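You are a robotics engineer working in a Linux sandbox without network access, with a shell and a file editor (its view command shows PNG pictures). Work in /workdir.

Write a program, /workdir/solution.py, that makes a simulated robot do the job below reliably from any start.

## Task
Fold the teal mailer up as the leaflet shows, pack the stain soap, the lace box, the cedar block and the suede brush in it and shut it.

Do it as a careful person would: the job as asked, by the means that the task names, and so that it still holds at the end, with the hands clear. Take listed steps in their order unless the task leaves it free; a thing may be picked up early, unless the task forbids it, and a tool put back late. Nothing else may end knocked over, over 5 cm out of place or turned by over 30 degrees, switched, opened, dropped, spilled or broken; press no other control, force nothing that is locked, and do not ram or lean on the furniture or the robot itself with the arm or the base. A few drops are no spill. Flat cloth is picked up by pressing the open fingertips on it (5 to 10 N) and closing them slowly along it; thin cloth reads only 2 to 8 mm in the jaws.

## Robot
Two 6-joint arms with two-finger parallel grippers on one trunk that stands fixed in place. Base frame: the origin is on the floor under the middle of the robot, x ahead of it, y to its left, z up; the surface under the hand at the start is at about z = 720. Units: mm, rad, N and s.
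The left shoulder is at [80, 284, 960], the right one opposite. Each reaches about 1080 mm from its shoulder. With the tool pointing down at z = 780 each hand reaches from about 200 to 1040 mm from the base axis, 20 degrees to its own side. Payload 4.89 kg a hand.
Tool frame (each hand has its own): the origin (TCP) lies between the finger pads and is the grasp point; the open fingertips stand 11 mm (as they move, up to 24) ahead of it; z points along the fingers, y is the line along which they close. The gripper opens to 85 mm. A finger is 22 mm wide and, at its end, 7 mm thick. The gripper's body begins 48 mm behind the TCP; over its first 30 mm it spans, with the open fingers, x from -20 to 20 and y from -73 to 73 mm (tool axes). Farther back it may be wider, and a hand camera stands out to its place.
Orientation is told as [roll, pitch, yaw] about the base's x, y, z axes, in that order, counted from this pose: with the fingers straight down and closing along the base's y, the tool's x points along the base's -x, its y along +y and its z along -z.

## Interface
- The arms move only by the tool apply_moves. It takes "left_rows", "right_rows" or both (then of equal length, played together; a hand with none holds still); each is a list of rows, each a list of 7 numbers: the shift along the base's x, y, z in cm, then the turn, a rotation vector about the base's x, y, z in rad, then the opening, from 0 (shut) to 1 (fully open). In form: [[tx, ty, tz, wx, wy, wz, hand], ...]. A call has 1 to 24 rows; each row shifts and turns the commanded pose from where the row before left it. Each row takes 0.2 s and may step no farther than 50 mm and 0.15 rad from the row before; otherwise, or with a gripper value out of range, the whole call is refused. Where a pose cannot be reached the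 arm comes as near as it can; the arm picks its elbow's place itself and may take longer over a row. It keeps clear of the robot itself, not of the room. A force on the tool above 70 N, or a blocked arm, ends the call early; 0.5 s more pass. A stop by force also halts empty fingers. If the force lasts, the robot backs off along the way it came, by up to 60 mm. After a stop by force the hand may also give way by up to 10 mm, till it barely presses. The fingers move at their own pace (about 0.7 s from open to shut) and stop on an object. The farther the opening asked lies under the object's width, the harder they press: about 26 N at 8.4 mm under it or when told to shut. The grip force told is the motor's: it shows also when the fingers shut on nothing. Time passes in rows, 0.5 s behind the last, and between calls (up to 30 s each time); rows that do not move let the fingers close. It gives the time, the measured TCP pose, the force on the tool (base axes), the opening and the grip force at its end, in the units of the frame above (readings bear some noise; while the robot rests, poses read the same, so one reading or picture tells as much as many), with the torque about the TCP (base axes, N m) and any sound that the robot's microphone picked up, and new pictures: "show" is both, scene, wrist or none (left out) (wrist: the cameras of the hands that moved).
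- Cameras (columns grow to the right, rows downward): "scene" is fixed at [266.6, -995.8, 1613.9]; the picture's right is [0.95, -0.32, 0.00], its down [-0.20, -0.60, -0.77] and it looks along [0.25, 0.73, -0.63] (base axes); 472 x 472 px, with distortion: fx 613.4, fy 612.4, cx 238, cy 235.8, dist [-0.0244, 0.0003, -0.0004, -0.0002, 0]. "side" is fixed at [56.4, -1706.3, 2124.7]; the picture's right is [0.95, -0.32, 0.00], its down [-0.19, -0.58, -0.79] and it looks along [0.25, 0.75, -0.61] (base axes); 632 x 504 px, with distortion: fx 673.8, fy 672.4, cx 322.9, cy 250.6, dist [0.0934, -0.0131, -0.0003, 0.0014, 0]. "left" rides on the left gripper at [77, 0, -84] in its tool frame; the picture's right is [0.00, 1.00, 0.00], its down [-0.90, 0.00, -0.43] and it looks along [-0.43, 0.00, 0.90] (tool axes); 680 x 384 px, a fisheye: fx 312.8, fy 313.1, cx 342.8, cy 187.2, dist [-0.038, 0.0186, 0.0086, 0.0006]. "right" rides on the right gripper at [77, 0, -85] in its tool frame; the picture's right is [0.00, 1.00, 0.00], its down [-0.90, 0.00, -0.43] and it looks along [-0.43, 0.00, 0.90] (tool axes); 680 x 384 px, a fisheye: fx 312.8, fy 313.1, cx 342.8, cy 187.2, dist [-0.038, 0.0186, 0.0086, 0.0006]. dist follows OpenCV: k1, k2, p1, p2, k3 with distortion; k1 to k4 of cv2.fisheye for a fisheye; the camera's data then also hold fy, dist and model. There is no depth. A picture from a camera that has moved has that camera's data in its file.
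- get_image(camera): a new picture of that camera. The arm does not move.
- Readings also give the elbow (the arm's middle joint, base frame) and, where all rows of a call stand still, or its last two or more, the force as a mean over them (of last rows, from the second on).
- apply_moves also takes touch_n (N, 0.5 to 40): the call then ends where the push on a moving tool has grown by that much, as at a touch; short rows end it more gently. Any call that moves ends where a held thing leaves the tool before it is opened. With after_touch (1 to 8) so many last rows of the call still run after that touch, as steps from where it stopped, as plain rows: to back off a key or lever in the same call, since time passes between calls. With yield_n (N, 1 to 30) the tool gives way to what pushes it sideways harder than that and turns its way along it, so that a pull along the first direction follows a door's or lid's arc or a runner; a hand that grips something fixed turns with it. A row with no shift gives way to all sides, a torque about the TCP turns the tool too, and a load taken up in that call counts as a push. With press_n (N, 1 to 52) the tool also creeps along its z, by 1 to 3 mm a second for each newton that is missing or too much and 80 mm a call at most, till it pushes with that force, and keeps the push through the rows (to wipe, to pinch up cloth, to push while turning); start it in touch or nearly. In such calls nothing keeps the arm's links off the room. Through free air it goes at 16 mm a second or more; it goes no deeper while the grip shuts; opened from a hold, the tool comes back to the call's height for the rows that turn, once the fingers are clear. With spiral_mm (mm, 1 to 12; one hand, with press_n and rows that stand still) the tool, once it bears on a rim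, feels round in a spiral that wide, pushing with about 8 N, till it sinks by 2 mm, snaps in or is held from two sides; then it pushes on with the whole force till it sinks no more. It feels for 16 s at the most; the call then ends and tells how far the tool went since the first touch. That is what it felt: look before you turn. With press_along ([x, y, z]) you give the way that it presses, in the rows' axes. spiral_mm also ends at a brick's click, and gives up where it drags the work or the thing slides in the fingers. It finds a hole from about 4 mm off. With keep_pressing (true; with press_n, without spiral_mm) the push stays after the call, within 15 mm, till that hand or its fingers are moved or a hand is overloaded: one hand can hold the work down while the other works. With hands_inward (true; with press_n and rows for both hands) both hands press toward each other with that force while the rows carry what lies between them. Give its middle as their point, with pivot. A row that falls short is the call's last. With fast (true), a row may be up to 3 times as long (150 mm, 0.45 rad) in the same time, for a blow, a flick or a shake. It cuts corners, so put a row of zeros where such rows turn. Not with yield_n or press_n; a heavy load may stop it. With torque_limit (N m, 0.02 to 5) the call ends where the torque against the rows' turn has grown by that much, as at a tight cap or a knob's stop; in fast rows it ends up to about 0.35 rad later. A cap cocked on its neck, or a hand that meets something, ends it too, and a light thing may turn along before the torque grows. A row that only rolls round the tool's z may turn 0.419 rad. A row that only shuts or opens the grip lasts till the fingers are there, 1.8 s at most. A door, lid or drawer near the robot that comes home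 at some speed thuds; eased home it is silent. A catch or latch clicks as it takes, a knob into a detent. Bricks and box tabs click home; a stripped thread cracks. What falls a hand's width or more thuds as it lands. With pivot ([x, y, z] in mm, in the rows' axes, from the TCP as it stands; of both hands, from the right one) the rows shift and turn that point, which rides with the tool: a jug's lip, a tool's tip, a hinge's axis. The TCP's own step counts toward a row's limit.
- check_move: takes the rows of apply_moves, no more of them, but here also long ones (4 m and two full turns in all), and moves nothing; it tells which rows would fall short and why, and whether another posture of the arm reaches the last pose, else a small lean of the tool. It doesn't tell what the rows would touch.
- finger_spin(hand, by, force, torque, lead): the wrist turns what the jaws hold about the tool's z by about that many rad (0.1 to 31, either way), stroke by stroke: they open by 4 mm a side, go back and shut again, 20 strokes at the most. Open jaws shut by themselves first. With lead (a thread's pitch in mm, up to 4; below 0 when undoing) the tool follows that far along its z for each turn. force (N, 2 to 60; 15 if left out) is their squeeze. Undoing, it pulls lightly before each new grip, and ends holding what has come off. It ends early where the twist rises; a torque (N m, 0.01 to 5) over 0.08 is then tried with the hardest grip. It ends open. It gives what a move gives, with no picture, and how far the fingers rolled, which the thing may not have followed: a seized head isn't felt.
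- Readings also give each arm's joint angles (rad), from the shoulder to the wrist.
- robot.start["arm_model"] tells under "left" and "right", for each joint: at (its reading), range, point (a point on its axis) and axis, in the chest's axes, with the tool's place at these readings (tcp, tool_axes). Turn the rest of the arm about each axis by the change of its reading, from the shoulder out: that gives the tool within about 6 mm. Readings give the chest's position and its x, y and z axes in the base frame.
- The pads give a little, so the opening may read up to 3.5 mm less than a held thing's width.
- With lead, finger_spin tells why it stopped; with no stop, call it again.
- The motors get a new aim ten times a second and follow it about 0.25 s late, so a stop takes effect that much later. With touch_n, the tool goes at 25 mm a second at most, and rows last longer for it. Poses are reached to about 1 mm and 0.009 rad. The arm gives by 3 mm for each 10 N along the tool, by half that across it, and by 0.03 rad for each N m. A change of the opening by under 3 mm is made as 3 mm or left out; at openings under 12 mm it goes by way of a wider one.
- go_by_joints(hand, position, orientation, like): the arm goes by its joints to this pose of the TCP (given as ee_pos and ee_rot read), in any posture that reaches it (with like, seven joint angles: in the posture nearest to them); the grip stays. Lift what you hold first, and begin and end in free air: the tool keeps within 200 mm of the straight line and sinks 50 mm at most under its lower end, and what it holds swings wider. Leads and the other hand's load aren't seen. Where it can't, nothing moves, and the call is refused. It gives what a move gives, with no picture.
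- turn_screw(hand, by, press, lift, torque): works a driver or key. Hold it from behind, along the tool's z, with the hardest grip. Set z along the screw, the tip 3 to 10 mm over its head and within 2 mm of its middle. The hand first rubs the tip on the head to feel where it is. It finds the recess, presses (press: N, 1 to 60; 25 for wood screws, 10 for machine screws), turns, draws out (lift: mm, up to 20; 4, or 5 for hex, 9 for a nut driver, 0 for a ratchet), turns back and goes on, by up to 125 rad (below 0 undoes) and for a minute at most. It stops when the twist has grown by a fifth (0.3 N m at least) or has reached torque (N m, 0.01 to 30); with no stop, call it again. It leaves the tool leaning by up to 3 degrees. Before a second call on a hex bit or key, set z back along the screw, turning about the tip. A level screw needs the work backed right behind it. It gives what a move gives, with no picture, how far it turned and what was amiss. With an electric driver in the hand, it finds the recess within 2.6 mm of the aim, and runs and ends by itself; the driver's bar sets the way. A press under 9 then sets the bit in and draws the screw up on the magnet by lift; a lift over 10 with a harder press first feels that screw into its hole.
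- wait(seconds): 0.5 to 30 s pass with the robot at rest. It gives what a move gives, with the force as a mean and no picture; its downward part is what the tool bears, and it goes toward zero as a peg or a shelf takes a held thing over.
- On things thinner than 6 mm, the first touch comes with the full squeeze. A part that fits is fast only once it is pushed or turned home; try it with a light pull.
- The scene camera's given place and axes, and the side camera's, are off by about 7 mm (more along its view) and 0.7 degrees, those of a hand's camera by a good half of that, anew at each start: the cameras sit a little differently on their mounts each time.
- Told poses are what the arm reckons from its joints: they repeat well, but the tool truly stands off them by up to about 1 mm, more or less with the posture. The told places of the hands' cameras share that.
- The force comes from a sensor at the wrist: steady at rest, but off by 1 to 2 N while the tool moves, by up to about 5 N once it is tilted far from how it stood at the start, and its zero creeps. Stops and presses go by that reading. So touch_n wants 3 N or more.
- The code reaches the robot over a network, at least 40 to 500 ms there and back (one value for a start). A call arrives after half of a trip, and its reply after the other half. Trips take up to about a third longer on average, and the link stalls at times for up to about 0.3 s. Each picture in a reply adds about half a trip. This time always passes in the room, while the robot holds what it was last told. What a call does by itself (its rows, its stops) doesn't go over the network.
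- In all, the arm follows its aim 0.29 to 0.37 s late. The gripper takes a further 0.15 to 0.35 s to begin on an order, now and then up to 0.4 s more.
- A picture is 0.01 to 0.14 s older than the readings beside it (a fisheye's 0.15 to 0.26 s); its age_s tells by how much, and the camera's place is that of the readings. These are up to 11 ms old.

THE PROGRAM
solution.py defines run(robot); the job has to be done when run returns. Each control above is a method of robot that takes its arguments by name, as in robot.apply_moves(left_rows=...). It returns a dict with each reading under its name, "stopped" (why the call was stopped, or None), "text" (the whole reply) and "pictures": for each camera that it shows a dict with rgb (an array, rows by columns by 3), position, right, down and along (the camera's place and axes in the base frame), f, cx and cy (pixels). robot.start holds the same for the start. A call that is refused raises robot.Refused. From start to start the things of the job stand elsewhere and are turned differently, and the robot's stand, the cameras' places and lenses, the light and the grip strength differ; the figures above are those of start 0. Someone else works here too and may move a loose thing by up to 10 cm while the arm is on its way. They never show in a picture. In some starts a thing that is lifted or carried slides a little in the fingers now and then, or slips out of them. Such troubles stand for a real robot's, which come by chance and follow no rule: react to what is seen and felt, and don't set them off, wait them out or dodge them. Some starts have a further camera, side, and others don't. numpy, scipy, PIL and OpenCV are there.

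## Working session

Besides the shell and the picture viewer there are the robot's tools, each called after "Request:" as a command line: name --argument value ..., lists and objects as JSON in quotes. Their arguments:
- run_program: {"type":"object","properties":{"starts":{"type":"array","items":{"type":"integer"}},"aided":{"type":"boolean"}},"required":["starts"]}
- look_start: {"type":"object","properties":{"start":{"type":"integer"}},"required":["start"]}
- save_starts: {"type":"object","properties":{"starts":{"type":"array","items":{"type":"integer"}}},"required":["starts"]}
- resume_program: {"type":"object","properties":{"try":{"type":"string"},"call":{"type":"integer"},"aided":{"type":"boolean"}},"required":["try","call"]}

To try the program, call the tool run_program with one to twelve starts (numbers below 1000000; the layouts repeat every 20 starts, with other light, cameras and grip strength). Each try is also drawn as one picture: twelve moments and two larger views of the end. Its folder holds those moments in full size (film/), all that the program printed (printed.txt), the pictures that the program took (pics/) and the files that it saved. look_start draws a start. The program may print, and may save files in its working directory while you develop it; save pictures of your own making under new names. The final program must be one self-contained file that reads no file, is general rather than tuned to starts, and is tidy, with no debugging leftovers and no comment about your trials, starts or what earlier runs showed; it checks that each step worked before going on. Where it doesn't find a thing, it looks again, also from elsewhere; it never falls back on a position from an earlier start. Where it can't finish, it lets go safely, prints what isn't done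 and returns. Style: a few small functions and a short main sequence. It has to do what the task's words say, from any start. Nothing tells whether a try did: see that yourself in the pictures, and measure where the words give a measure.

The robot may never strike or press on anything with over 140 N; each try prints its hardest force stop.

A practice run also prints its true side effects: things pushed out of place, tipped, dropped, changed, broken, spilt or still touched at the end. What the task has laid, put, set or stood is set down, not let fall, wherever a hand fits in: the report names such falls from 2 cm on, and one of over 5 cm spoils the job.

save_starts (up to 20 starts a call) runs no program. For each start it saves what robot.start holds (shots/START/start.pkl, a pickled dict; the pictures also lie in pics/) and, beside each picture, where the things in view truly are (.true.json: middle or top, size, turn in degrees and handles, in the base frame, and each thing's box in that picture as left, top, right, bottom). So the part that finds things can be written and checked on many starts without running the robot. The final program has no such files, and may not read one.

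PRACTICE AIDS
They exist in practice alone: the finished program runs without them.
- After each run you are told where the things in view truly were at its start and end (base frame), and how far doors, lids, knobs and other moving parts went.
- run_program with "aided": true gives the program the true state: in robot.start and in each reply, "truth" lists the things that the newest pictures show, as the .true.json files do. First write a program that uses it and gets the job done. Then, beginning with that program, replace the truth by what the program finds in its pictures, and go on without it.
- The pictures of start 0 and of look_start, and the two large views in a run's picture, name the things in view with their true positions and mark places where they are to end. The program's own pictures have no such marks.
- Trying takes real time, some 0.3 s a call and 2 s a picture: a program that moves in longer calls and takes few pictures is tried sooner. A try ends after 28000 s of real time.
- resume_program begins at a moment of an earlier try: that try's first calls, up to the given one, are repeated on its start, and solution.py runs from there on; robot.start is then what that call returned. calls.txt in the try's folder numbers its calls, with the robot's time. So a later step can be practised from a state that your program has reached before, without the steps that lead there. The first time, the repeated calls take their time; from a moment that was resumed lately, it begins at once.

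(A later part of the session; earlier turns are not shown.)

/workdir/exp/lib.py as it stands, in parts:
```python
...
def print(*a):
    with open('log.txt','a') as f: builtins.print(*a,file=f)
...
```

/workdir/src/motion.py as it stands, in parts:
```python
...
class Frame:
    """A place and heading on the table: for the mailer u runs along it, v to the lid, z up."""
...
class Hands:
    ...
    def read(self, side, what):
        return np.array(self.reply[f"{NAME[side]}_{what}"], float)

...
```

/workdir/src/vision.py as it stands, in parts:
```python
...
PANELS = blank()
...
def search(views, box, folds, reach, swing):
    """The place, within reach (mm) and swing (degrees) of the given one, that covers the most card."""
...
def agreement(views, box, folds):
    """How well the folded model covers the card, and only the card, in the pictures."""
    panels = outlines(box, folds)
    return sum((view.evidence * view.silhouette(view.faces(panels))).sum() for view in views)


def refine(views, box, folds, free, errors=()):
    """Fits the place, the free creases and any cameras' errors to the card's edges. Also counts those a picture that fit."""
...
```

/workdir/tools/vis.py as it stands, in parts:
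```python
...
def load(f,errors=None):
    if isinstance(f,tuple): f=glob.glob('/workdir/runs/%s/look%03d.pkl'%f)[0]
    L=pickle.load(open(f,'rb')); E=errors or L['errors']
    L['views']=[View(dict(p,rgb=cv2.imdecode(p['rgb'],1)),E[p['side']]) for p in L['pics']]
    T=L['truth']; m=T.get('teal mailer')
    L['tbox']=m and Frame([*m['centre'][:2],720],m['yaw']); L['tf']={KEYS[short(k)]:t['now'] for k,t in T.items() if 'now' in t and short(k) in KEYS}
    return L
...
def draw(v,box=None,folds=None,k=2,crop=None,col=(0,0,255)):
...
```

Request:
run_program --starts '[70,82,85,87,93,96]' --aided true

```text
start 70: the program ran to its end; ended at 201 s after 122 calls; force stops 0; side effects: none; picture: runs/055_start70/film.png
truly, at the start (base frame, mm): teal mailer middle [391.0, -76.0, 721.0], turned -119.0 degrees; stain soap middle [406.0, 249.0, 738.0], turned 22.0 degrees; teal mailer inside top [395.0, -78.0, 723.0], turned -119.0 degrees; lace box middle [375.0, 317.0, 737.0], turned 16.0 degrees; cedar block middle [359.0, 390.0, 737.0], turned 22.0 degrees; suede brush middle [328.0, 457.0, 737.0], turned 16.0 degrees; teal mailer left back ear middle [528.0, -11.0, 721.0], turned to 0.0 degrees (shut 90.0, open 0.0); teal mailer left lid wing middle [602.0, -67.0, 721.0], turned to 0.0 degrees (shut 90.0, open 0.0); leaflet middle [789.0, -69.0, 853.0], turned -88.0 degrees; goods board middle [367.0, 353.0, 724.0], turned 19.0 degrees; teal mailer left outer wall middle [452.0, 36.0, 721.0], turned to 0.0 degrees (shut 90.0, open 0.0); teal mailer back wall middle [471.0, -119.0, 721.0], turned to -0.0 degrees (shut 90.0, open 0.0); teal mailer left wall top middle [468.0, 65.0, 721.0], turned to 0.0 degrees (shut 90.0, open 0.0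); teal mailer lid middle [549.0, -161.0, 721.0], turned to -0.0 degrees (shut 90.0, open 0.0); teal mailer left inner wall middle [483.0, 93.0, 721.0], turned to 0.0 degrees (shut 90.0, open 0.0); teal mailer tuck flap middle [624.0, -202.0, 721.0], turned to -0.0 degrees (shut 90.0, open 0.0)
truly, at the end (base frame, mm): teal mailer middle [412.0, -46.0, 769.0], turned -83.0 degrees; stain soap middle [406.0, 249.0, 738.0], turned 22.0 degrees; teal mailer inside top [415.0, -45.0, 767.0], turned -83.0 degrees; lace box middle [375.0, 317.0, 737.0], turned 16.0 degrees; cedar block middle [359.0, 390.0, 737.0], turned 22.0 degrees; suede brush middle [328.0, 457.0, 737.0], turned 16.0 degrees; teal mailer left front ear middle [376.0, 73.0, 838.0], turned to -0.2 degrees (shut 90.0, open 0.0); teal mailer right front ear middle [405.0, -170.0, 838.0], turned to -0.2 degrees (shut 90.0, open 0.0); teal mailer front wall middle [391.0, -48.0, 839.0], turned to 79.4 degrees (shut 90.0, open 0.0); teal mailer left wall top middle [393.0, 113.0, 769.0], turned to -0.3 degrees (shut 90.0, open 0.0); teal mailer left outer wall middle [397.0, 81.0, 769.0], turned to 0.2 degrees (shut 90.0, open 0.0); teal mailer left inner wall middle [389.0, 144.0, 770.0], turned to 0.3 degrees (shut 90.0, open 0.0); teal mailer right inner wall middle [434.0, -236.0, 769.0], turned to 0.0 degrees (shut 90.0, open 0.0); teal mailer right wall top middle [431.0, -205.0, 769.0], turned to -0.0 degrees (shut 90.0, open 0.0); teal mailer right outer wall middle [427.0, -172.0, 769.0], turned to 0.0 degrees (shut 90.0, open 0.0); teal mailer left back ear middle [464.0, 83.0, 722.0], turned to 0.2 degrees (shut 90.0, open 0.0)
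truly, parts that move: teal mailer left back ear turns from 90 (shut) to 0 (open) degrees: 0 at the start, 0 to 0.2 on the way, 0.2 at the end; teal mailer left lid wing turns from 90 (shut) to 0 (open) degrees: 0 at the start, 0 to 0.5 on the way, 0.5 at the end; teal mailer left outer wall turns from 90 (shut) to 0 (open) degrees: 0 at the start, 0 to 0.2 on the way, 0.2 at the end; teal mailer back wall turns from 90 (shut) to 0 (open) degrees: -0 at the start, -0 to 52.9 on the way, 49.9 at the end; teal mailer left wall top turns from 90 (shut) to 0 (open) degrees: 0 at the start, -0.4 to 0 on the way, -0.3 at the end; teal mailer lid turns from 90 (shut) to 0 (open) degrees: -0 at the start, -0.1 to 15 on the way, 0.9 at the end; teal mailer left inner wall turns from 90 (shut) to 0 (open) degrees: 0 at the start, 0 to 0.4 on the way, 0.3 at the end; teal mailer tuck flap turns from 90 (shut) to 0 (open) degrees: -0 at the start, -0 to 50.4 on the way, 12.3 at the end
lift_lid: the fingers missed the panel's edge
Not finished: the mailer is not to be seen.

start 82: the program ran to its end; ended at 783 s after 457 calls; force stops 1, the hardest at 70 N; side effects: none; picture: runs/055_start82/film.png
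truly, at the start (base frame, mm): teal mailer middle [335.0, -191.0, 721.0], turned -124.0 degrees; stain soap middle [435.0, 159.0, 738.0], turned 39.0 degrees; teal mailer inside top [338.0, -194.0, 723.0], turned -124.0 degrees; lace box middle [385.0, 214.0, 737.0], turned 33.0 degrees; cedar block middle [348.0, 279.0, 737.0], turned 39.0 degrees; suede brush middle [298.0, 334.0, 737.0], turned 33.0 degrees; leaflet middle [758.0, -92.0, 853.0], turned -103.0 degrees; teal mailer left lid wing middle [546.0, -202.0, 721.0], turned to 0.0 degrees (shut 90.0, open 0.0); teal mailer tuck flap middle [555.0, -338.0, 721.0], turned to -0.0 degrees (shut 90.0, open 0.0); teal mailer left back ear middle [477.0, -139.0, 721.0], turned to 0.0 degrees (shut 90.0, open 0.0); teal mailer lid middle [484.0, -291.0, 721.0], turned to 0.0 degrees (shut 90.0, open 0.0); teal mailer back wall middle [410.0, -242.0, 721.0], turned to -0.0 degrees (shut 90.0, open 0.0); teal mailer left wall top middle [424.0, -58.0, 721.0], turned to 0.0 degrees (shut 90.0, open 0.0); teal mailer left inner wall middle [442.0, -32.0, 721.0], turned to 0.0 degrees (shut 90.0, open 0.0); teal mailer left outer wall middle [406.0, -85.0, 721.0], turned to 0.0 degrees (shut 90.0, open 0.0); teal mailer right lid wing middle [425.0, -382.0, 721.0], turned to 0.0 degrees (shut 90.0, open 0.0)
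truly, at the end (base frame, mm): teal mailer middle [485.0, -212.0, 721.0], turned -92.0 degrees; stain soap middle [514.0, -248.0, 732.0], turned -92.0 degrees; teal mailer inside top [489.0, -212.0, 723.0], turned -92.0 degrees; lace box middle [457.0, -250.0, 731.0], turned -92.0 degrees; cedar block middle [458.0, -173.0, 731.0], turned -93.0 degrees; suede brush middle [518.0, -174.0, 731.0], turned -93.0 degrees; teal mailer left wall top middle [488.0, -117.0, 780.0], turned to 90.2 degrees (shut 90.0, open 0.0); teal mailer right wall top middle [482.0, -307.0, 779.0], turned to 90.7 degrees (shut 90.0, open 0.0); teal mailer left front ear middle [454.0, -116.0, 750.0], turned to 89.5 degrees (shut 90.0, open 0.0); teal mailer right front ear middle [447.0, -306.0, 750.0], turned to 89.5 degrees (shut 90.0, open 0.0); teal mailer left lid wing middle [488.0, -127.0, 756.0], turned to 94.1 degrees (shut 90.0, open 0.0); teal mailer left outer wall middle [488.0, -113.0, 751.0], turned to 89.5 degrees (shut 90.0, open 0.0); teal mailer left inner wall middle [488.0, -121.0, 751.0], turned to 89.1 degrees (shut 90.0, open 0.0); teal mailer right lid wing middle [482.0, -297.0, 756.0], turned to 95.4 degrees (shut 90.0, open 0.0); teal mailer right outer wall middle [482.0, -310.0, 751.0], turned to 89.5 degrees (shut 90.0, open 0.0); teal mailer right inner wall middle [482.0, -303.0, 751.0], turned to 88.6 degrees (shut 90.0, open 0.0)
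truly, parts that move: teal mailer left lid wing turns from 90 (shut) to 0 (open) degrees: 0 at the start, -1.4 to 165.9 on the way, 94.1 at the end; teal mailer tuck flap turns from 90 (shut) to 0 (open) degrees: -0 at the start, -0 to 117 on the way, 88.7 at the end; teal mailer left back ear turns from 90 (shut) to 0 (open) degrees: 0 at the start, -4.2 to 156.9 on the way, 89.5 at the end; teal mailer lid turns from 90 (shut) to 0 (open) degrees: 0 at the start, -37.6 to 91.1 on the way, 90.9 at the end; teal mailer back wall turns from 90 (shut) to 0 (open) degrees: -0 at the start, -0 to 137.3 on the way, 91.3 at the end; teal mailer left wall top turns from 90 (shut) to 0 (open) degrees: 0 at the start, -0.4 to 91.6 on the way, 90.2 at the end; teal mailer left inner wall turns from 90 (shut) to 0 (open) degrees: 0 at the start, 0 to 129.7 on the way, 89.1 at the end; teal mailer left outer wall turns from 90 (shut) to 0 (open) degrees: 0 at the start, 0 to 90.4 on the way, 89.5 at the end
The mailer is folded, packed and shut.

start 85: the program ran to its end; ended at 836 s after 457 calls; force stops 0; side effects: none; picture: runs/055_start85/film.png
truly, at the start (base frame, mm): teal mailer middle [391.0, -86.0, 721.0], turned -97.0 degrees; stain soap middle [704.0, 389.0, 738.0], turned 135.0 degrees; teal mailer inside top [395.0, -86.0, 723.0], turned -97.0 degrees; lace box middle [654.0, 334.0, 737.0], turned 129.0 degrees; cedar block middle [594.0, 290.0, 737.0], turned 135.0 degrees; suede brush middle [545.0, 235.0, 737.0], turned 129.0 degrees; teal mailer tuck flap middle [654.0, -117.0, 721.0], turned to -0.0 degrees (shut 90.0, open 0.0); teal mailer lid middle [570.0, -107.0, 721.0], turned to -0.0 degrees (shut 90.0, open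 0.0); teal mailer right lid wing middle [558.0, -215.0, 721.0], turned to 0.0 degrees (shut 90.0, open 0.0); teal mailer back wall middle [481.0, -96.0, 721.0], turned to -0.0 degrees (shut 90.0, open 0.0); teal mailer left lid wing middle [584.0, 1.0, 721.0], turned to 0.0 degrees (shut 90.0, open 0.0); leaflet middle [854.0, -108.0, 853.0], turned -98.0 degrees; teal mailer right back ear middle [466.0, -218.0, 721.0], turned to 0.0 degrees (shut 90.0, open 0.0); teal mailer left back ear middle [494.0, 25.0, 721.0], turned to 0.0 degrees (shut 90.0, open 0.0); goods board middle [624.0, 312.0, 724.0], turned 132.0 degrees; teal mailer right outer wall middle [376.0, -212.0, 721.0], turned to 0.0 degrees (shut 90.0, open 0.0)
truly, at the end (base frame, mm): teal mailer middle [512.0, -137.0, 721.0], turned -91.0 degrees; stain soap middle [538.0, -172.0, 732.0], turned 90.0 degrees; teal mailer inside top [516.0, -137.0, 723.0], turned -91.0 degrees; lace box middle [485.0, -173.0, 731.0], turned 90.0 degrees; cedar block middle [483.0, -99.0, 731.0], turned 89.0 degrees; suede brush middle [543.0, -97.0, 731.0], turned 89.0 degrees; teal mailer right wall top middle [511.0, -232.0, 779.0], turned to 92.1 degrees (shut 90.0, open 0.0); teal mailer left wall top middle [513.0, -41.0, 779.0], turned to 90.9 degrees (shut 90.0, open 0.0); teal mailer right front ear middle [476.0, -231.0, 750.0], turned to 89.5 degrees (shut 90.0, open 0.0); teal mailer left front ear middle [479.0, -41.0, 750.0], turned to 89.5 degrees (shut 90.0, open 0.0); teal mailer right lid wing middle [511.0, -221.0, 756.0], turned to 96.9 degrees (shut 90.0, open 0.0); teal mailer right outer wall middle [511.0, -235.0, 751.0], turned to 89.5 degrees (shut 90.0, open 0.0); teal mailer left lid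 wing middle [513.0, -51.0, 756.0], turned to 94.5 degrees (shut 90.0, open 0.0); teal mailer left outer wall middle [513.0, -38.0, 751.0], turned to 89.5 degrees (shut 90.0, open 0.0); teal mailer right inner wall middle [511.0, -228.0, 751.0], turned to 87.2 degrees (shut 90.0, open 0.0); teal mailer left inner wall middle [513.0, -45.0, 751.0], turned to 88.4 degrees (shut 90.0, open 0.0)
truly, parts that move: teal mailer tuck flap turns from 90 (shut) to 0 (open) degrees: -0 at the start, -0 to 113.1 on the way, 88.6 at the end; teal mailer lid turns from 90 (shut) to 0 (open) degrees: -0 at the start, -36.9 to 91.2 on the way, 91 at the end; teal mailer right lid wing turns from 90 (shut) to 0 (open) degrees: 0 at the start, 0 to 169.8 on the way, 96.9 at the end; teal mailer back wall turns from 90 (shut) to 0 (open) degrees: -0 at the start, -0 to 137.8 on the way, 91.2 at the end; teal mailer left lid wing turns from 90 (shut) to 0 (open) degrees: 0 at the start, 0 to 166.2 on the way, 94.5 at the end; teal mailer right back ear turns from 90 (shut) to 0 (open) degrees: 0 at the start, -4.9 to 157.4 on the way, 89.6 at the end; teal mailer left back ear turns from 90 (shut) to 0 (open) degrees: 0 at the start, -4.9 to 155.2 on the way, 89.5 at the end; teal mailer right outer wall turns from 90 (shut) to 0 (open) degrees: 0 at the start, 0 to 90.5 on the way, 89.5 at the end
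front_wall: the panel slipped off the fingers
The mailer is folded, packed and shut.

start 87: the program ran to its end; ended at 935 s after 491 calls; force stops 0; side effects: none; picture: runs/055_start87/film.png
truly, at the start (base frame, mm): teal mailer middle [464.0, 8.0, 721.0], turned -87.0 degrees; stain soap middle [722.0, 366.0, 738.0], turned 76.0 degrees; teal mailer inside top [468.0, 9.0, 723.0], turned -87.0 degrees; lace box middle [649.0, 380.0, 737.0], turned 70.0 degrees; cedar block middle [580.0, 409.0, 737.0], turned 76.0 degrees; suede brush middle [507.0, 423.0, 737.0], turned 70.0 degrees; teal mailer back wall middle [555.0, 13.0, 721.0], turned to -0.0 degrees (shut 90.0, open 0.0); teal mailer lid middle [643.0, 18.0, 721.0], turned to -0.0 degrees (shut 90.0, open 0.0); teal mailer right back ear middle [560.0, -109.0, 721.0], turned to 0.0 degrees (shut 90.0, open 0.0); teal mailer right lid wing middle [651.0, -90.0, 721.0], turned to 0.0 degrees (shut 90.0, open 0.0); teal mailer left back ear middle [546.0, 135.0, 721.0], turned to 0.0 degrees (shut 90.0, open 0.0); teal mailer left lid wing middle [638.0, 127.0, 721.0], turned to 0.0 degrees (shut 90.0, open 0.0); teal mailer right outer wall middle [471.0, -119.0, 721.0], turned to 0.0 degrees (shut 90.0, open 0.0); teal mailer tuck flap middle [728.0, 23.0, 721.0], turned to -0.0 degrees (shut 90.0, open 0.0); teal mailer left outer wall middle [457.0, 136.0, 721.0], turned to 0.0 degrees (shut 90.0, open 0.0); teal mailer right wall top middle [473.0, -151.0, 721.0], turned to 0.0 degrees (shut 90.0, open 0.0)
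truly, at the end (base frame, mm): teal mailer middle [547.0, -80.0, 721.0], turned -89.0 degrees; stain soap middle [574.0, -114.0, 732.0], turned 91.0 degrees; teal mailer inside top [551.0, -80.0, 723.0], turned -89.0 degrees; lace box middle [521.0, -115.0, 731.0], turned 90.0 degrees; cedar block middle [519.0, -42.0, 731.0], turned 90.0 degrees; suede brush middle [578.0, -39.0, 731.0], turned 91.0 degrees; teal mailer right wall top middle [547.0, -175.0, 780.0], turned to 88.7 degrees (shut 90.0, open 0.0); teal mailer left wall top middle [546.0, 15.0, 779.0], turned to 91.1 degrees (shut 90.0, open 0.0); teal mailer right front ear middle [513.0, -175.0, 750.0], turned to 89.5 degrees (shut 90.0, open 0.0); teal mailer left front ear middle [511.0, 15.0, 750.0], turned to 89.5 degrees (shut 90.0, open 0.0); teal mailer right lid wing middle [547.0, -164.0, 756.0], turned to 97.3 degrees (shut 90.0, open 0.0); teal mailer left lid wing middle [546.0, 6.0, 756.0], turned to 93.7 degrees (shut 90.0, open 0.0); teal mailer right outer wall middle [547.0, -178.0, 751.0], turned to 89.5 degrees (shut 90.0, open 0.0); teal mailer left outer wall middle [546.0, 19.0, 751.0], turned to 89.5 degrees (shut 90.0, open 0.0); teal mailer right inner wall middle [547.0, -171.0, 751.0], turned to 90.6 degrees (shut 90.0, open 0.0); teal mailer left inner wall middle [546.0, 12.0, 751.0], turned to 88.2 degrees (shut 90.0, open 0.0)
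truly, parts that move: teal mailer back wall turns from 90 (shut) to 0 (open) degrees: -0 at the start, -0 to 137.9 on the way, 91.3 at the end; teal mailer lid turns from 90 (shut) to 0 (open) degrees: -0 at the start, -34.8 to 91 on the way, 90.9 at the end; teal mailer right back ear turns from 90 (shut) to 0 (open) degrees: 0 at the start, -5 to 156.8 on the way, 89.5 at the end; teal mailer right lid wing turns from 90 (shut) to 0 (open) degrees: 0 at the start, 0 to 170.1 on the way, 97.3 at the end; teal mailer left back ear turns from 90 (shut) to 0 (open) degrees: 0 at the start, -5 to 155.8 on the way, 89.5 at the end; teal mailer left lid wing turns from 90 (shut) to 0 (open) degrees: 0 at the start, 0 to 165 on the way, 93.7 at the end; teal mailer right outer wall turns from 90 (shut) to 0 (open) degrees: 0 at the start, 0 to 90.5 on the way, 89.5 at the end; teal mailer tuck flap turns from 90 (shut) to 0 (open) degrees: -0 at the start, -0 to 112 on the way, 88.6 at the end
front_wall: the panel slipped off the fingers
front_wall: the panel slipped off the fingers
The mailer is folded, packed and shut.

start 93: the program ran to its end; ended at 805 s after 483 calls; force stops 0; side effects: none; picture: runs/055_start93/film.png
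truly, at the start (base frame, mm): teal mailer middle [578.0, -114.0, 721.0], turned -118.0 degrees; stain soap middle [527.0, 296.0, 738.0], turned -85.0 degrees; teal mailer inside top [582.0, -116.0, 723.0], turned -118.0 degrees; lace box middle [601.0, 307.0, 737.0], turned -91.0 degrees; cedar block middle [675.0, 302.0, 737.0], turned -85.0 degrees; suede brush middle [749.0, 313.0, 737.0], turned -91.0 degrees; teal mailer back wall middle [659.0, -156.0, 721.0], turned to -0.0 degrees (shut 90.0, open 0.0); teal mailer left back ear middle [714.0, -47.0, 721.0], turned to 0.0 degrees (shut 90.0, open 0.0); teal mailer left outer wall middle [637.0, -1.0, 721.0], turned to 0.0 degrees (shut 90.0, open 0.0); teal mailer left wall top middle [652.0, 27.0, 721.0], turned to 0.0 degrees (shut 90.0, open 0.0); teal mailer left inner wall middle [667.0, 56.0, 721.0], turned to 0.0 degrees (shut 90.0, open 0.0); teal mailer front wall middle [498.0, -73.0, 721.0], turned to 0.0 degrees (shut 90.0, open 0.0); teal mailer left front ear middle [556.0, 35.0, 721.0], turned to -0.0 degrees (shut 90.0, open 0.0); teal mailer lid middle [737.0, -197.0, 721.0], turned to 0.0 degrees (shut 90.0, open 0.0); teal mailer left lid wing middle [789.0, -102.0, 721.0], turned to 0.0 degrees (shut 90.0, open 0.0); teal mailer right back ear middle [601.0, -264.0, 721.0], turned to 0.0 degrees (shut 90.0, open 0.0)
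truly, at the end (base frame, mm): teal mailer middle [549.0, -80.0, 721.0], turned -90.0 degrees; stain soap middle [576.0, -120.0, 732.0], turned -90.0 degrees; teal mailer inside top [553.0, -80.0, 723.0], turned -90.0 degrees; teal mailer left wall top middle [549.0, 16.0, 780.0], turned to 85.4 degrees (shut 90.0, open 0.0); teal mailer right wall top middle [549.0, -175.0, 780.0], turned to 89.2 degrees (shut 90.0, open 0.0); teal mailer left front ear middle [515.0, 16.0, 750.0], turned to 89.5 degrees (shut 90.0, open 0.0); teal mailer right front ear middle [515.0, -175.0, 750.0], turned to 89.5 degrees (shut 90.0, open 0.0); teal mailer left lid wing middle [549.0, 6.0, 756.0], turned to 94.9 degrees (shut 90.0, open 0.0); teal mailer left outer wall middle [550.0, 19.0, 751.0], turned to 89.5 degrees (shut 90.0, open 0.0); teal mailer right lid wing middle [549.0, -165.0, 756.0], turned to 94.1 degrees (shut 90.0, open 0.0); teal mailer left inner wall middle [549.0, 12.0, 752.0], turned to 93.9 degrees (shut 90.0, open 0.0); teal mailer right outer wall middle [549.0, -178.0, 751.0], turned to 89.5 degrees (shut 90.0, open 0.0); teal mailer right inner wall middle [549.0, -171.0, 751.0], turned to 90.1 degrees (shut 90.0, open 0.0); teal mailer left back ear middle [583.0, 15.0, 749.0], turned to 89.6 degrees (shut 90.0, open 0.0); teal mailer right back ear middle [583.0, -175.0, 749.0], turned to 89.6 degrees (shut 90.0, open 0.0); teal mailer lid middle [550.0, -80.0, 777.0], turned to 90.9 degrees (shut 90.0, open 0.0)
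truly, parts that move: teal mailer back wall turns from 90 (shut) to 0 (open) degrees: -0 at the start, -0 to 138.6 on the way, 91.3 at the end; teal mailer left back ear turns from 90 (shut) to 0 (open) degrees: 0 at the start, -6.1 to 158.3 on the way, 89.6 at the end; teal mailer left outer wall turns from 90 (shut) to 0 (open) degrees: 0 at the start, 0 to 90.4 on the way, 89.5 at the end; teal mailer left wall top turns from 90 (shut) to 0 (open) degrees: 0 at the start, -0.4 to 87 on the way, 85.4 at the end; teal mailer left inner wall turns from 90 (shut) to 0 (open) degrees: 0 at the start, 0 to 126.8 on the way, 93.9 at the end; teal mailer front wall turns from 90 (shut) to 0 (open) degrees: 0 at the start, 0 to 132.6 on the way, 89.1 at the end; teal mailer left front ear turns from 90 (shut) to 0 (open) degrees: -0 at the start, -0 to 159.9 on the way, 89.5 at the end; teal mailer lid turns from 90 (shut) to 0 (open) degrees: 0 at the start, -37.3 to 91.1 on the way, 90.9 at the end
pack: the suede brush slipped out of the fingers
The mailer is folded, packed and shut.

start 96: the program ran to its end; ended at 810 s after 447 calls; force stops 0; side effects: none; picture: runs/055_start96/film.png
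truly, at the start (base frame, mm): teal mailer middle [565.0, 46.0, 721.0], turned -81.0 degrees; stain soap middle [596.0, 380.0, 738.0], turned -105.0 degrees; teal mailer inside top [569.0, 46.0, 723.0], turned -81.0 degrees; lace box middle [669.0, 364.0, 737.0], turned -111.0 degrees; cedar block middle [737.0, 334.0, 737.0], turned -105.0 degrees; suede brush middle [810.0, 318.0, 737.0], turned -111.0 degrees; teal mailer right outer wall middle [585.0, -80.0, 721.0], turned to 0.0 degrees (shut 90.0, open 0.0); teal mailer front wall middle [476.0, 32.0, 721.0], turned to 0.0 degrees (shut 90.0, open 0.0); teal mailer back wall middle [655.0, 59.0, 721.0], turned to -0.0 degrees (shut 90.0, open 0.0); teal mailer right front ear middle [496.0, -89.0, 721.0], turned to -0.0 degrees (shut 90.0, open 0.0); teal mailer right wall top middle [590.0, -112.0, 721.0], turned to 0.0 degrees (shut 90.0, open 0.0); teal mailer right back ear middle [672.0, -62.0, 721.0], turned to 0.0 degrees (shut 90.0, open 0.0); teal mailer right inner wall middle [595.0, -144.0, 721.0], turned to 0.0 degrees (shut 90.0, open 0.0); teal mailer left outer wall middle [546.0, 172.0, 721.0], turned to 0.0 degrees (shut 90.0, open 0.0); teal mailer left front ear middle [458.0, 153.0, 721.0], turned to -0.0 degrees (shut 90.0, open 0.0); teal mailer left back ear middle [635.0, 180.0, 721.0], turned to 0.0 degrees (shut 90.0, open 0.0)
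truly, at the end (base frame, mm): teal mailer middle [543.0, -75.0, 721.0], turned -89.0 degrees; stain soap middle [570.0, -110.0, 732.0], turned -90.0 degrees; teal mailer inside top [547.0, -75.0, 723.0], turned -89.0 degrees; lace box middle [516.0, -112.0, 731.0], turned -88.0 degrees; cedar block middle [515.0, -38.0, 731.0], turned -89.0 degrees; suede brush middle [572.0, -35.0, 731.0], turned -90.0 degrees; teal mailer left wall top middle [542.0, 20.0, 779.0], turned to 90.5 degrees (shut 90.0, open 0.0); teal mailer right wall top middle [544.0, -171.0, 780.0], turned to 90.4 degrees (shut 90.0, open 0.0); teal mailer left front ear middle [507.0, 19.0, 750.0], turned to 89.5 degrees (shut 90.0, open 0.0); teal mailer right front ear middle [509.0, -171.0, 750.0], turned to 89.5 degrees (shut 90.0, open 0.0); teal mailer left lid wing middle [542.0, 9.0, 756.0], turned to 95.4 degrees (shut 90.0, open 0.0); teal mailer left outer wall middle [542.0, 23.0, 751.0], turned to 89.5 degrees (shut 90.0, open 0.0); teal mailer right lid wing middle [543.0, -160.0, 756.0], turned to 95.5 degrees (shut 90.0, open 0.0); teal mailer right outer wall middle [544.0, -174.0, 751.0], turned to 89.5 degrees (shut 90.0, open 0.0); teal mailer left inner wall middle [542.0, 16.0, 751.0], turned to 88.7 degrees (shut 90.0, open 0.0); teal mailer right inner wall middle [544.0, -167.0, 751.0], turned to 88.9 degrees (shut 90.0, open 0.0)
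truly, parts that move: teal mailer right outer wall turns from 90 (shut) to 0 (open) degrees: 0 at the start, 0 to 90.6 on the way, 89.5 at the end; teal mailer front wall turns from 90 (shut) to 0 (open) degrees: 0 at the start, 0 to 133.4 on the way, 89.1 at the end; teal mailer back wall turns from 90 (shut) to 0 (open) degrees: -0 at the start, -0 to 138.4 on the way, 91.3 at the end; teal mailer right front ear turns from 90 (shut) to 0 (open) degrees: -0 at the start, -0 to 161.2 on the way, 89.5 at the end; teal mailer right wall top turns from 90 (shut) to 0 (open) degrees: 0 at the start, 0 to 92 on the way, 90.4 at the end; teal mailer right back ear turns from 90 (shut) to 0 (open) degrees: 0 at the start, -5.8 to 156.1 on the way, 89.6 at the end; teal mailer right inner wall turns from 90 (shut) to 0 (open) degrees: 0 at the start, 0 to 138.4 on the way, 88.9 at the end; teal mailer left outer wall turns from 90 (shut) to 0 (open) degrees: 0 at the start, 0 to 90.4 on the way, 89.5 at the end
The mailer is folded, packed and shut.
```

```bash
cd /workdir && W=220 ./lg 055 70; G='slip|FAIL|STOP|peeled|pushed' W=200 ./lg 055 87;  G='slip|FAIL|STOP|peeled|pushed' W=200 ./lg 055 85
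```

```text
== 055_start70
survey#0 t=4 n=147 at [387 -75] -118 err [-1.1 3.9] -1.0 st[-6 0] la[-8 0] ce[-8 0] su[-9 3]
gauged#1 t=15 n=268 at [391 -75] -118 err [0.8 0 ] -0.6 cams [-0.3 0.9 8.8 -0.2 0.1 -0.2] [-0.1 2.4 6.5 0.2 -0.1 -0.1] foot 698/?
 pushed low -0.7 t=35 |l [-21 -128 0] F[-3 -19 3] g0 |r [-10 40 7] F[7 2 43] g22 
 peeled t=49 |l [-20 -135 39] F[0 -1 0] g0 |r [-9 38 7] F[10 5 44] g23 8:19/3 17:19/6 27:15/7 36:21/8 45:24/8 55:27/8
 over t=56 |l [-20 -38 32] F[0 -2 3] g0 |r [-9 38 7] F[9 5 44] g23 
look#2 t=74 n=236 at [396 -77] -119 err [0.4 1.2] -0.3 moved [-1 1] FW=79/80
look#3 t=95 n=237 at [349 -80] -90 err [1 0.8] 0.2 moved [0 0] DRIFT 2.4
 pushed low -0.8 t=114 |l [-40 166 7] F[-2 -7 43] g22 |r [1 302 0] F[1 21 2] g0 
 peeled t=127 |l [-40 166 7] F[-2 -7 43] g22 |r [1 308 35] F[0 0 0] g0 8:22/3 17:21/7 27:21/8 36:20/7 45:22/7 55:22/7
 raised t=146 |l [-177 0 6] F[0 -4 33] g85 |r [0 -39 172] F[2 1 2] g0 |box [-1 -1] -0.8 
look#4 t=152 n=212 at [348 -77] -91 err [1 -0.1] -0.2 moved [-3 -1] BW=54/? TF=-21/?
 pushed low 3.3 t=176 |l [-40 166 7] F[-2 -5 41] g22 |r [0 271 3] F[0 4 7] g0 
 FAILED the fingers missed the panel's edge t=176 |l [-40 166 7] F[-2 -5 41] g22 |r [0 271 3] F[0 4 7] g0 
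Not finished: the mailer is not to be seen.
== 055_start87
 pushed low -0.5 t=48 |l [-23 -124 0] F[-3 -19 1] g0 |r [-9 42 6] F[5 0 42] g22 
 FAILED the panel slipped off the fingers t=54 |l [-21 -116 23] F[0 0 -1] g0 |r [-8 35 6] F[5 2 42] g22 8:18/3 17:16/6 27:0/-0
 pushed low -0.5 t=84 |l [-22 -126 0] F[-3 -20 3] g0 |r [-8 42 7] F[6 0 41] g20 
 FAILED the panel slipped off the fingers t=93 |l [-21 -112 28] F[0 0 0] g0 |r [-8 38 6] F[5 3 42] g20 8:14/4 17:17/7 27:20/8 36:-0/1
 pushed low -0.7 t=126 |l [-22 -126 0] F[-3 -19 3] g0 |r [-9 41 7] F[3 -1 42] g21 
 peeled t=141 |l [-20 -136 39] F[0 0 0] g0 |r [-9 37 7] F[3 1 42] g21 8:14/2 17:16/4 27:19/6 36:19/5 45:12/5 55:6/5
 pushed low -0.7 t=214 |l [-39 166 7] F[-2 -10 44] g21 |r [0 302 0] F[0 20 1] g0 
 peeled t=229 |l [-39 166 7] F[-2 -11 44] g21 |r [0 308 35] F[0 -1 -1] g0 8:24/4 17:22/7 27:22/7 36:21/6 45:21/7 55:22/7
 pushed low -0.8 t=437 |l [-223 -1 0] F[-12 0 2] g0 |r [30 -2 7] F[2 -7 39] g22 
 peeled t=451 |l [-237 -1 44] F[0 0 -1] g0 |r [30 -2 7] F[3 -7 40] g22 9:12/2 20:14/2 30:13/3 41:15/3 51:14/4 62:15/2
 pushed low -1.0 t=531 |l [-30 -2 7] F[-6 -9 38] g21 |r [225 -1 0] F[11 -1 1] g0 
 peeled t=546 |l [-30 -2 7] F[-5 -8 38] g21 |r [238 -1 44] F[0 0 -1] g0 9:13/2 20:13/3 30:14/3 41:13/3 51:12/3 62:12/3
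The mailer is folded, packed and shut.
== 055_start85
 pushed low -3.0 t=38 |l [-21 -135 -3] F[1 -21 6] g0 |r [-9 38 7] F[2 -5 45] g21 
 FAILED the panel slipped off the fingers t=40 |l [-21 -123 4] F[0 0 0] g0 |r [-9 42 7] F[2 -4 45] g21 8:1/0
 pushed low 0.8 t=66 |l [-22 -126 0] F[-1 -19 7] g0 |r [-9 40 7] F[4 -3 42] g21 
 peeled t=80 |l [-21 -136 38] F[0 0 0] g0 |r [-9 37 7] F[3 3 40] g22 8:15/3 17:16/6 27:20/9 36:23/10 45:26/10 55:27/10
 pushed low -0.3 t=148 |l [-40 165 7] F[-2 -7 43] g22 |r [0 303 1] F[1 21 2] g0 
 peeled t=162 |l [-40 165 7] F[-2 -8 43] g22 |r [0 308 35] F[0 0 0] g0 8:23/4 17:22/7 27:20/7 36:23/7 45:21/7 55:20/7
 pushed low -0.4 t=359 |l [-223 0 0] F[-10 0 4] g0 |r [30 -3 7] F[-1 -7 39] g21 
 peeled t=373 |l [-237 0 44] F[1 -1 0] g0 |r [30 -3 7] F[0 -7 39] g21 9:11/1 20:12/3 30:14/3 41:16/3 51:13/3 62:13/3
 pushed low -0.7 t=455 |l [-30 -2 8] F[-4 -4 38] g21 |r [224 -1 0] F[11 -2 3] g0 
 peeled t=468 |l [-30 -2 8] F[-5 -3 38] g21 |r [237 -2 43] F[-1 1 1] g0 9:12/3 20:13/4 30:13/4 41:13/3 51:13/3 62:12/3
The mailer is folded, packed and shut.
```

View /workdir/runs/055_start70/film.png

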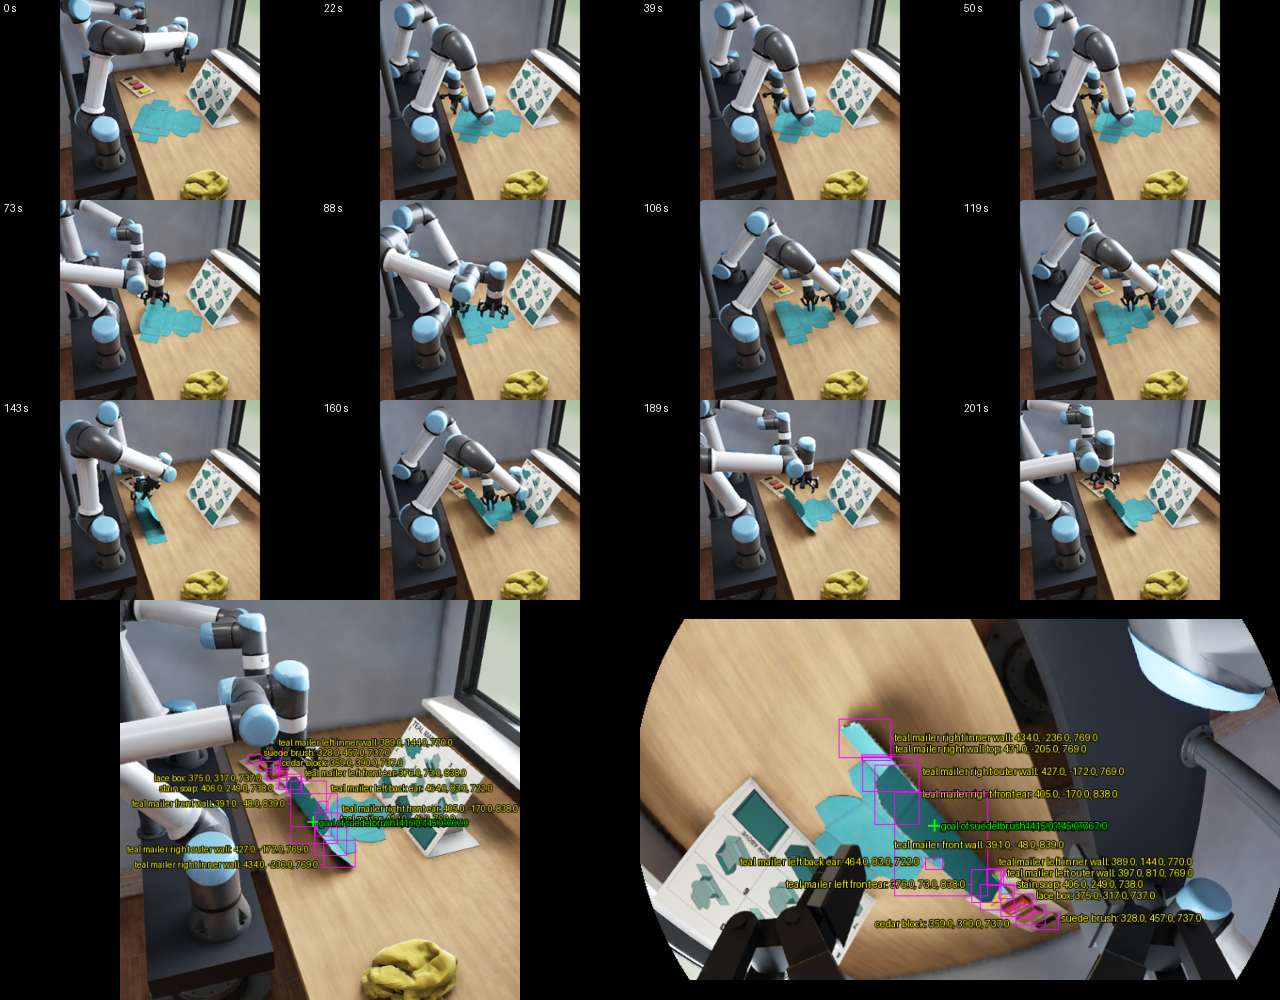

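```bash
cd /workdir && cat tools/v4.py; ls runs/055_start70 runs/055_start70/*/ | head -40; G='BW=' W=140 ./lg 055 | grep -v "^The\|^Not"; for r in 048 049 052; do G='BW=.*TF=' W=140 ./lg $r | grep -v "^The\|^Not\|^=="; done
```

```text
exec(open('/workdir/tools/vis.py').read())
ims=[]
for k in eval(sys.argv[1]):
    L=load(k); v=L['views'][0]; g=sys.argv[2]; c=L['centre']
    F=find_good([v],g,c,L['half']); print(k,SEEN[g],F and (F.origin-c,F.yaw))
    row=[np.dstack([v.plan(v.camera['rgb'][...,i],c,110,.8) for i in(2,1,0)])]+[np.dstack([255*v.plan(m,c,110,.8)]*3) for m,*_ in cues(v,g)]
    ims.append(np.uint8(np.clip(np.hstack(row),0,255)))
cv2.imwrite('/tmp/a.png',np.vstack(ims))
runs/055_start70:
calls.txt
film
film.png
log.txt
look000.pkl
look001.pkl
look002.pkl
look003.pkl
look004.pkl
pics
printed.txt
solution.py

runs/055_start70/film/:
00_0s.png
01_22s.png
02_39s.png
03_50s.png
04_73s.png
05_88s.png
06_106s.png
07_119s.png
08_143s.png
09_160s.png
10_189s.png
11_201s.png

runs/055_start70/pics/:
000_left.json
000_left.png
000_right.json
000_right.png
000_scene.json
000_scene.png
000_side.json
000_side.png
003_left.json
003_left.png
004_right.json
== 055_start70
look#4 t=152 n=212 at [348 -77] -91 err [1 -0.1] -0.2 moved [-3 -1] BW=54/? TF=-21/?
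== 055_start82
look#4 t=156 n=244 at [294 -138] -91 err [-0.3 -0.6] -0.3 moved [-3 1] BW=51/? TF=23/22
look#5 t=195 n=225 at [293 -136] -91 err [-0.5 -1.3] -0.3 moved [-2 0] BW=81/?
== 055_start85
look#5 t=191 n=208 at [386 -77] 269 err [0.7 0.7] -0.4 moved [-3 -1] BW=54/? TF=23/?
look#6 t=233 n=200 at [387 -76] 269 err [1.3 0.4] -0.4 moved [-2 0] BW=80/?
== 055_start87
look#6 t=260 n=238 at [472 -76] -90 err [0.9 -0 ] 0.3 moved [-4 0] BW=55/? TF=23/?
look#7 t=304 n=227 at [472 -75] -90 err [1.4 -0.2] 0.2 moved [-1 0] BW=80/?
== 055_start93
look#4 t=162 n=217 at [521 -76] -91 err [-1.3 1.5] -0.1 moved [-3 -1] BW=54/? TF=23/?
look#5 t=203 n=211 at [520 -75] -91 err [-1.6 1.6] -0.2 moved [-2 0] BW=80/?
== 055_start96
look#4 t=174 n=208 at [507 -78] -91 err [-0.7 0.7] 0.5 moved [-3 -1] BW=54/? TF=23/?
look#5 t=216 n=198 at [507 -76] -91 err [-0 1] 0.6 moved [-2 0] BW=81/?
look#4 t=159 n=229 at [489 -131] -91 err [-0 1.3] -0.5 moved [-2 -1] BW=52/? TF=24/?
look#4 t=151 n=211 at [359 -85] -90 err [-0 0.2] -0.3 moved [-3 0] BW=54/? TF=23/?
look#4 t=179 n=261 at [409 -76] 269 err [0.3 2.2] -0.4 moved [-3 -2] BW=55/? TF=21/?
look#4 t=168 n=213 at [363 -155] 270 err [-0.8 0.5] 0.4 moved [-2 0] BW=55/? TF=23/?
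look#4 t=169 n=214 at [385 -114] -91 err [-0.5 0.6] -0.1 moved [-3 0] BW=56/? TF=23/?
look#4 t=153 n=210 at [446 -78] -91 err [0.2 0.1] -0.4 moved [-3 1] BW=54/? TF=23/?
look#4 t=159 n=208 at [358 -87] -90 err [0.4 0.2] 0.1 moved [-2 0] BW=53/? TF=23/?
look#4 t=166 n=193 at [343 -78] -91 err [-1.3 1 ] -0.3 moved [-2 -1] BW=53/? TF=24/23
look#4 t=158 n=229 at [314 -77] -90 err [-0.3 0.7] 0.3 moved [-3 0] BW=55/? TF=24/23
look#5 t=186 n=219 at [359 -75] -91 err [0.5 0 ] -0.1 moved [-3 0] BW=52/? TF=22/?
look#4 t=174 n=196 at [341 -77] 269 err [-1.2 0.7] -0.0 moved [-3 0] BW=53/? TF=23/23
look#4 t=159 n=252 at [294 -133] 270 err [0.6 -0.1] -0.5 moved [-3 1] BW=54/? TF=24/23
look#4 t=176 n=196 at [341 -77] -91 err [-1.1 0.6] 0.0 moved [-3 0] BW=53/? TF=24/23
look#4 t=179 n=206 at [470 -76] -90 err [-0.2 0.9] 0.5 moved [-4 -1] BW=57/? TF=22/?
look#4 t=170 n=208 at [507 -77] -91 err [0.5 -0.2] -0.1 moved [-3 1] BW=53/? TF=23/?
look#4 t=171 n=259 at [536 -134] -91 err [-0.5 1.9] -0.3 moved [-2 -1] BW=52/? TF=21/?
look#4 t=150 n=228 at [347 -76] -90 err [0.9 -0.2] -0.6 moved [-3 0] BW=53/? TF=23/23
look#4 t=202 n=208 at [516 -75] -91 err [-1 1.4] -0.1 moved [-3 -2] BW=56/? TF=23/?
```

```bash
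cd /workdir && cat tools/vis.py; ls tools
```

```text
import sys,pickle,glob,time
exec(open('/workdir/src/motion.py').read()+open('/workdir/src/vision.py').read())
np.set_printoptions(precision=1,suppress=True,linewidth=200)
def short(k):
    k=k.replace('teal mailer ',''); return ''.join(w[0] for w in k.split()).upper() if k!='lid' else 'LID'
KEYS={'FW':'front','BW':'back','LID':'lid','TF':'tuck'}
for _s,_c in((-1,'L'),(1,'R')): KEYS.update({_c+a:(_s,b) for a,b in(('FE','front ear'),('BE','back ear'),('LW','wing'),('OW','outer'),('WT','top'),('IW','inner'))})
def load(f,errors=None):
    if isinstance(f,tuple): f=glob.glob('/workdir/runs/%s/look%03d.pkl'%f)[0]
    L=pickle.load(open(f,'rb')); E=errors or L['errors']
    L['views']=[View(dict(p,rgb=cv2.imdecode(p['rgb'],1)),E[p['side']]) for p in L['pics']]
    T=L['truth']; m=T.get('teal mailer')
    L['tbox']=m and Frame([*m['centre'][:2],720],m['yaw']); L['tf']={KEYS[short(k)]:t['now'] for k,t in T.items() if 'now' in t and short(k) in KEYS}
    return L
def err(b,t): return np.r_[b.local(t.origin)[:2],(t.yaw-b.yaw+180)%360-180]
def draw(v,box=None,folds=None,k=2,crop=None,col=(0,0,255)):
    im=cv2.resize(v.camera['rgb'][...,::-1],None,fx=k,fy=k,interpolation=cv2.INTER_CUBIC)
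    if box:
        P=outlines(box,folds); F=v.faces(P)
        for f in F:
            for p in f: cv2.circle(im,tuple(np.round((p+.5)*k-.5).astype(int)),0,col,-1)
        _,S,_=v.edges(P,3)
        for p in S: cv2.circle(im,tuple(np.round((p+.5)*k-.5).astype(int)),1,(0,255,255),-1)
    return im if crop is None else im[crop[1]*k:crop[3]*k,crop[0]*k:crop[2]*k]
cam.py
end.py
g1.py
g2.py
g3.py
g4.py
g5.py
g6.py
g7.py
g8.py
layouts.py
mont.py
overview.py
parts.py
s1.py
state.py
stats.py
tops.py
v1.py
v2.py
v3.py
v4.py
vis.py
```

```bash
cd /workdir && cat > tools/v5.py <<'EOF'
exec(open('/workdir/tools/vis.py').read())
L=load((sys.argv[1],int(sys.argv[2]))); box=Frame(*L['box']); folds=L['folds']; print(L['tf'], L['prior'], L['loose'])
print({k:round(v) for k,v in folds.items() if abs(v)>1})
pb=Frame(*L['prior'][:2]); pf=L['prior'][2]
cv2.imwrite('/tmp/a.png',np.vstack([np.hstack([draw(v,k=1),draw(v,box,folds,k=1)]) for v in L['views']]))
for c in L['prior'][3]:
    g=dict(pf)
    print(c,[(int(a),int(agreement(L['views'],box,{**folds,c:a})-agreement(L['views'],box,folds))) for a in pf[c]+np.arange(-120,121,10) if abs(a-35)<68])
    print(c,'prior place',[(int(a),int(agreement(L['views'],pb,{**pf,c:a})-agreement(L['views'],pb,pf))) for a in pf[c]+np.arange(-120,121,10) if abs(a-35)<68])
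for pl in pb, search(L['views'],pb,pf,120,30):
    b,f,n=refine(L['views'],pl,pf,[c for c in PANELS if c in (*L['loose'],*L['prior'][3])]); print(b.origin,b.yaw,n,{k:round(v) for k,v in f.items() if abs(v)>1})
EOF
python3 tools/v5.py 055_start70 4
```

```text
{(1, 'wing'): 0.1, (-1, 'wing'): 0.5, (-1, 'front ear'): -0.2, (1, 'front ear'): -0.2, (-1, 'top'): -0.3, (-1, 'back ear'): 0.2, (1, 'back ear'): 0.1, (1, 'top'): -0.0, (1, 'inner'): 0.0, (-1, 'inner'): 0.3} (array([349., -80., 720.]), np.float64(-90.20354408248996), {'floor': 0, 'front': np.float64(79.38017074766434), 'back': 50, 'lid': np.float64(1.1110338660444254), 'tuck': 23, (-1, 'front ear'): 0, (-1, 'back ear'): 0, (-1, 'wing'): 0, (-1, 'outer'): 0, (-1, 'top'): 0, (-1, 'inner'): 0, (1, 'front ear'): 0, (1, 'back ear'): 0, (1, 'wing'): 0, (1, 'outer'): 0, (1, 'top'): 0, (1, 'inner'): 0}, ('back', 'tuck')) {'tuck', 'back', 'front', 'lid'}
{'front': 79, 'back': 54, 'lid': 3, 'tuck': -21}
back [(-30, -30008), (-20, -26375), (-10, -22629), (0, -20060), (10, -18361), (20, -15671), (30, -11682), (40, -7233), (50, -1769), (60, -1486), (70, -6315), (80, -17825), (90, -30418), (100, -42478)]
back prior place [(-30, -26854), (-20, -23213), (-10, -20542), (0, -19082), (10, -16983), (20, -13622), (30, -9525), (40, -5055), (50, 0), (60, 241), (70, -6516), (80, -17264), (90, -27811), (100, -35728)]
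tuck [(-27, -103), (-17, 12), (-7, 66), (3, 168), (13, 366), (23, 615), (33, 40), (43, -852), (53, -1910), (63, -3066), (73, -4218), (83, -4852), (93, -4996)]
tuck prior place [(-27, -1186), (-17, -762), (-7, -638), (3, -506), (13, -316), (23, 0), (33, 89), (43, -332), (53, -1006), (63, -2025), (73, -3185), (83, -4370), (93, -4539)]
[348.1 -77.  720. ] -90.76647661927719 224.5 {'front': 79, 'back': 54, 'lid': 3, 'tuck': 22}
[348.1 -76.9 720. ] -90.76864345690332 225.0 {'front': 79, 'back': 54, 'lid': 3, 'tuck': 22}
```

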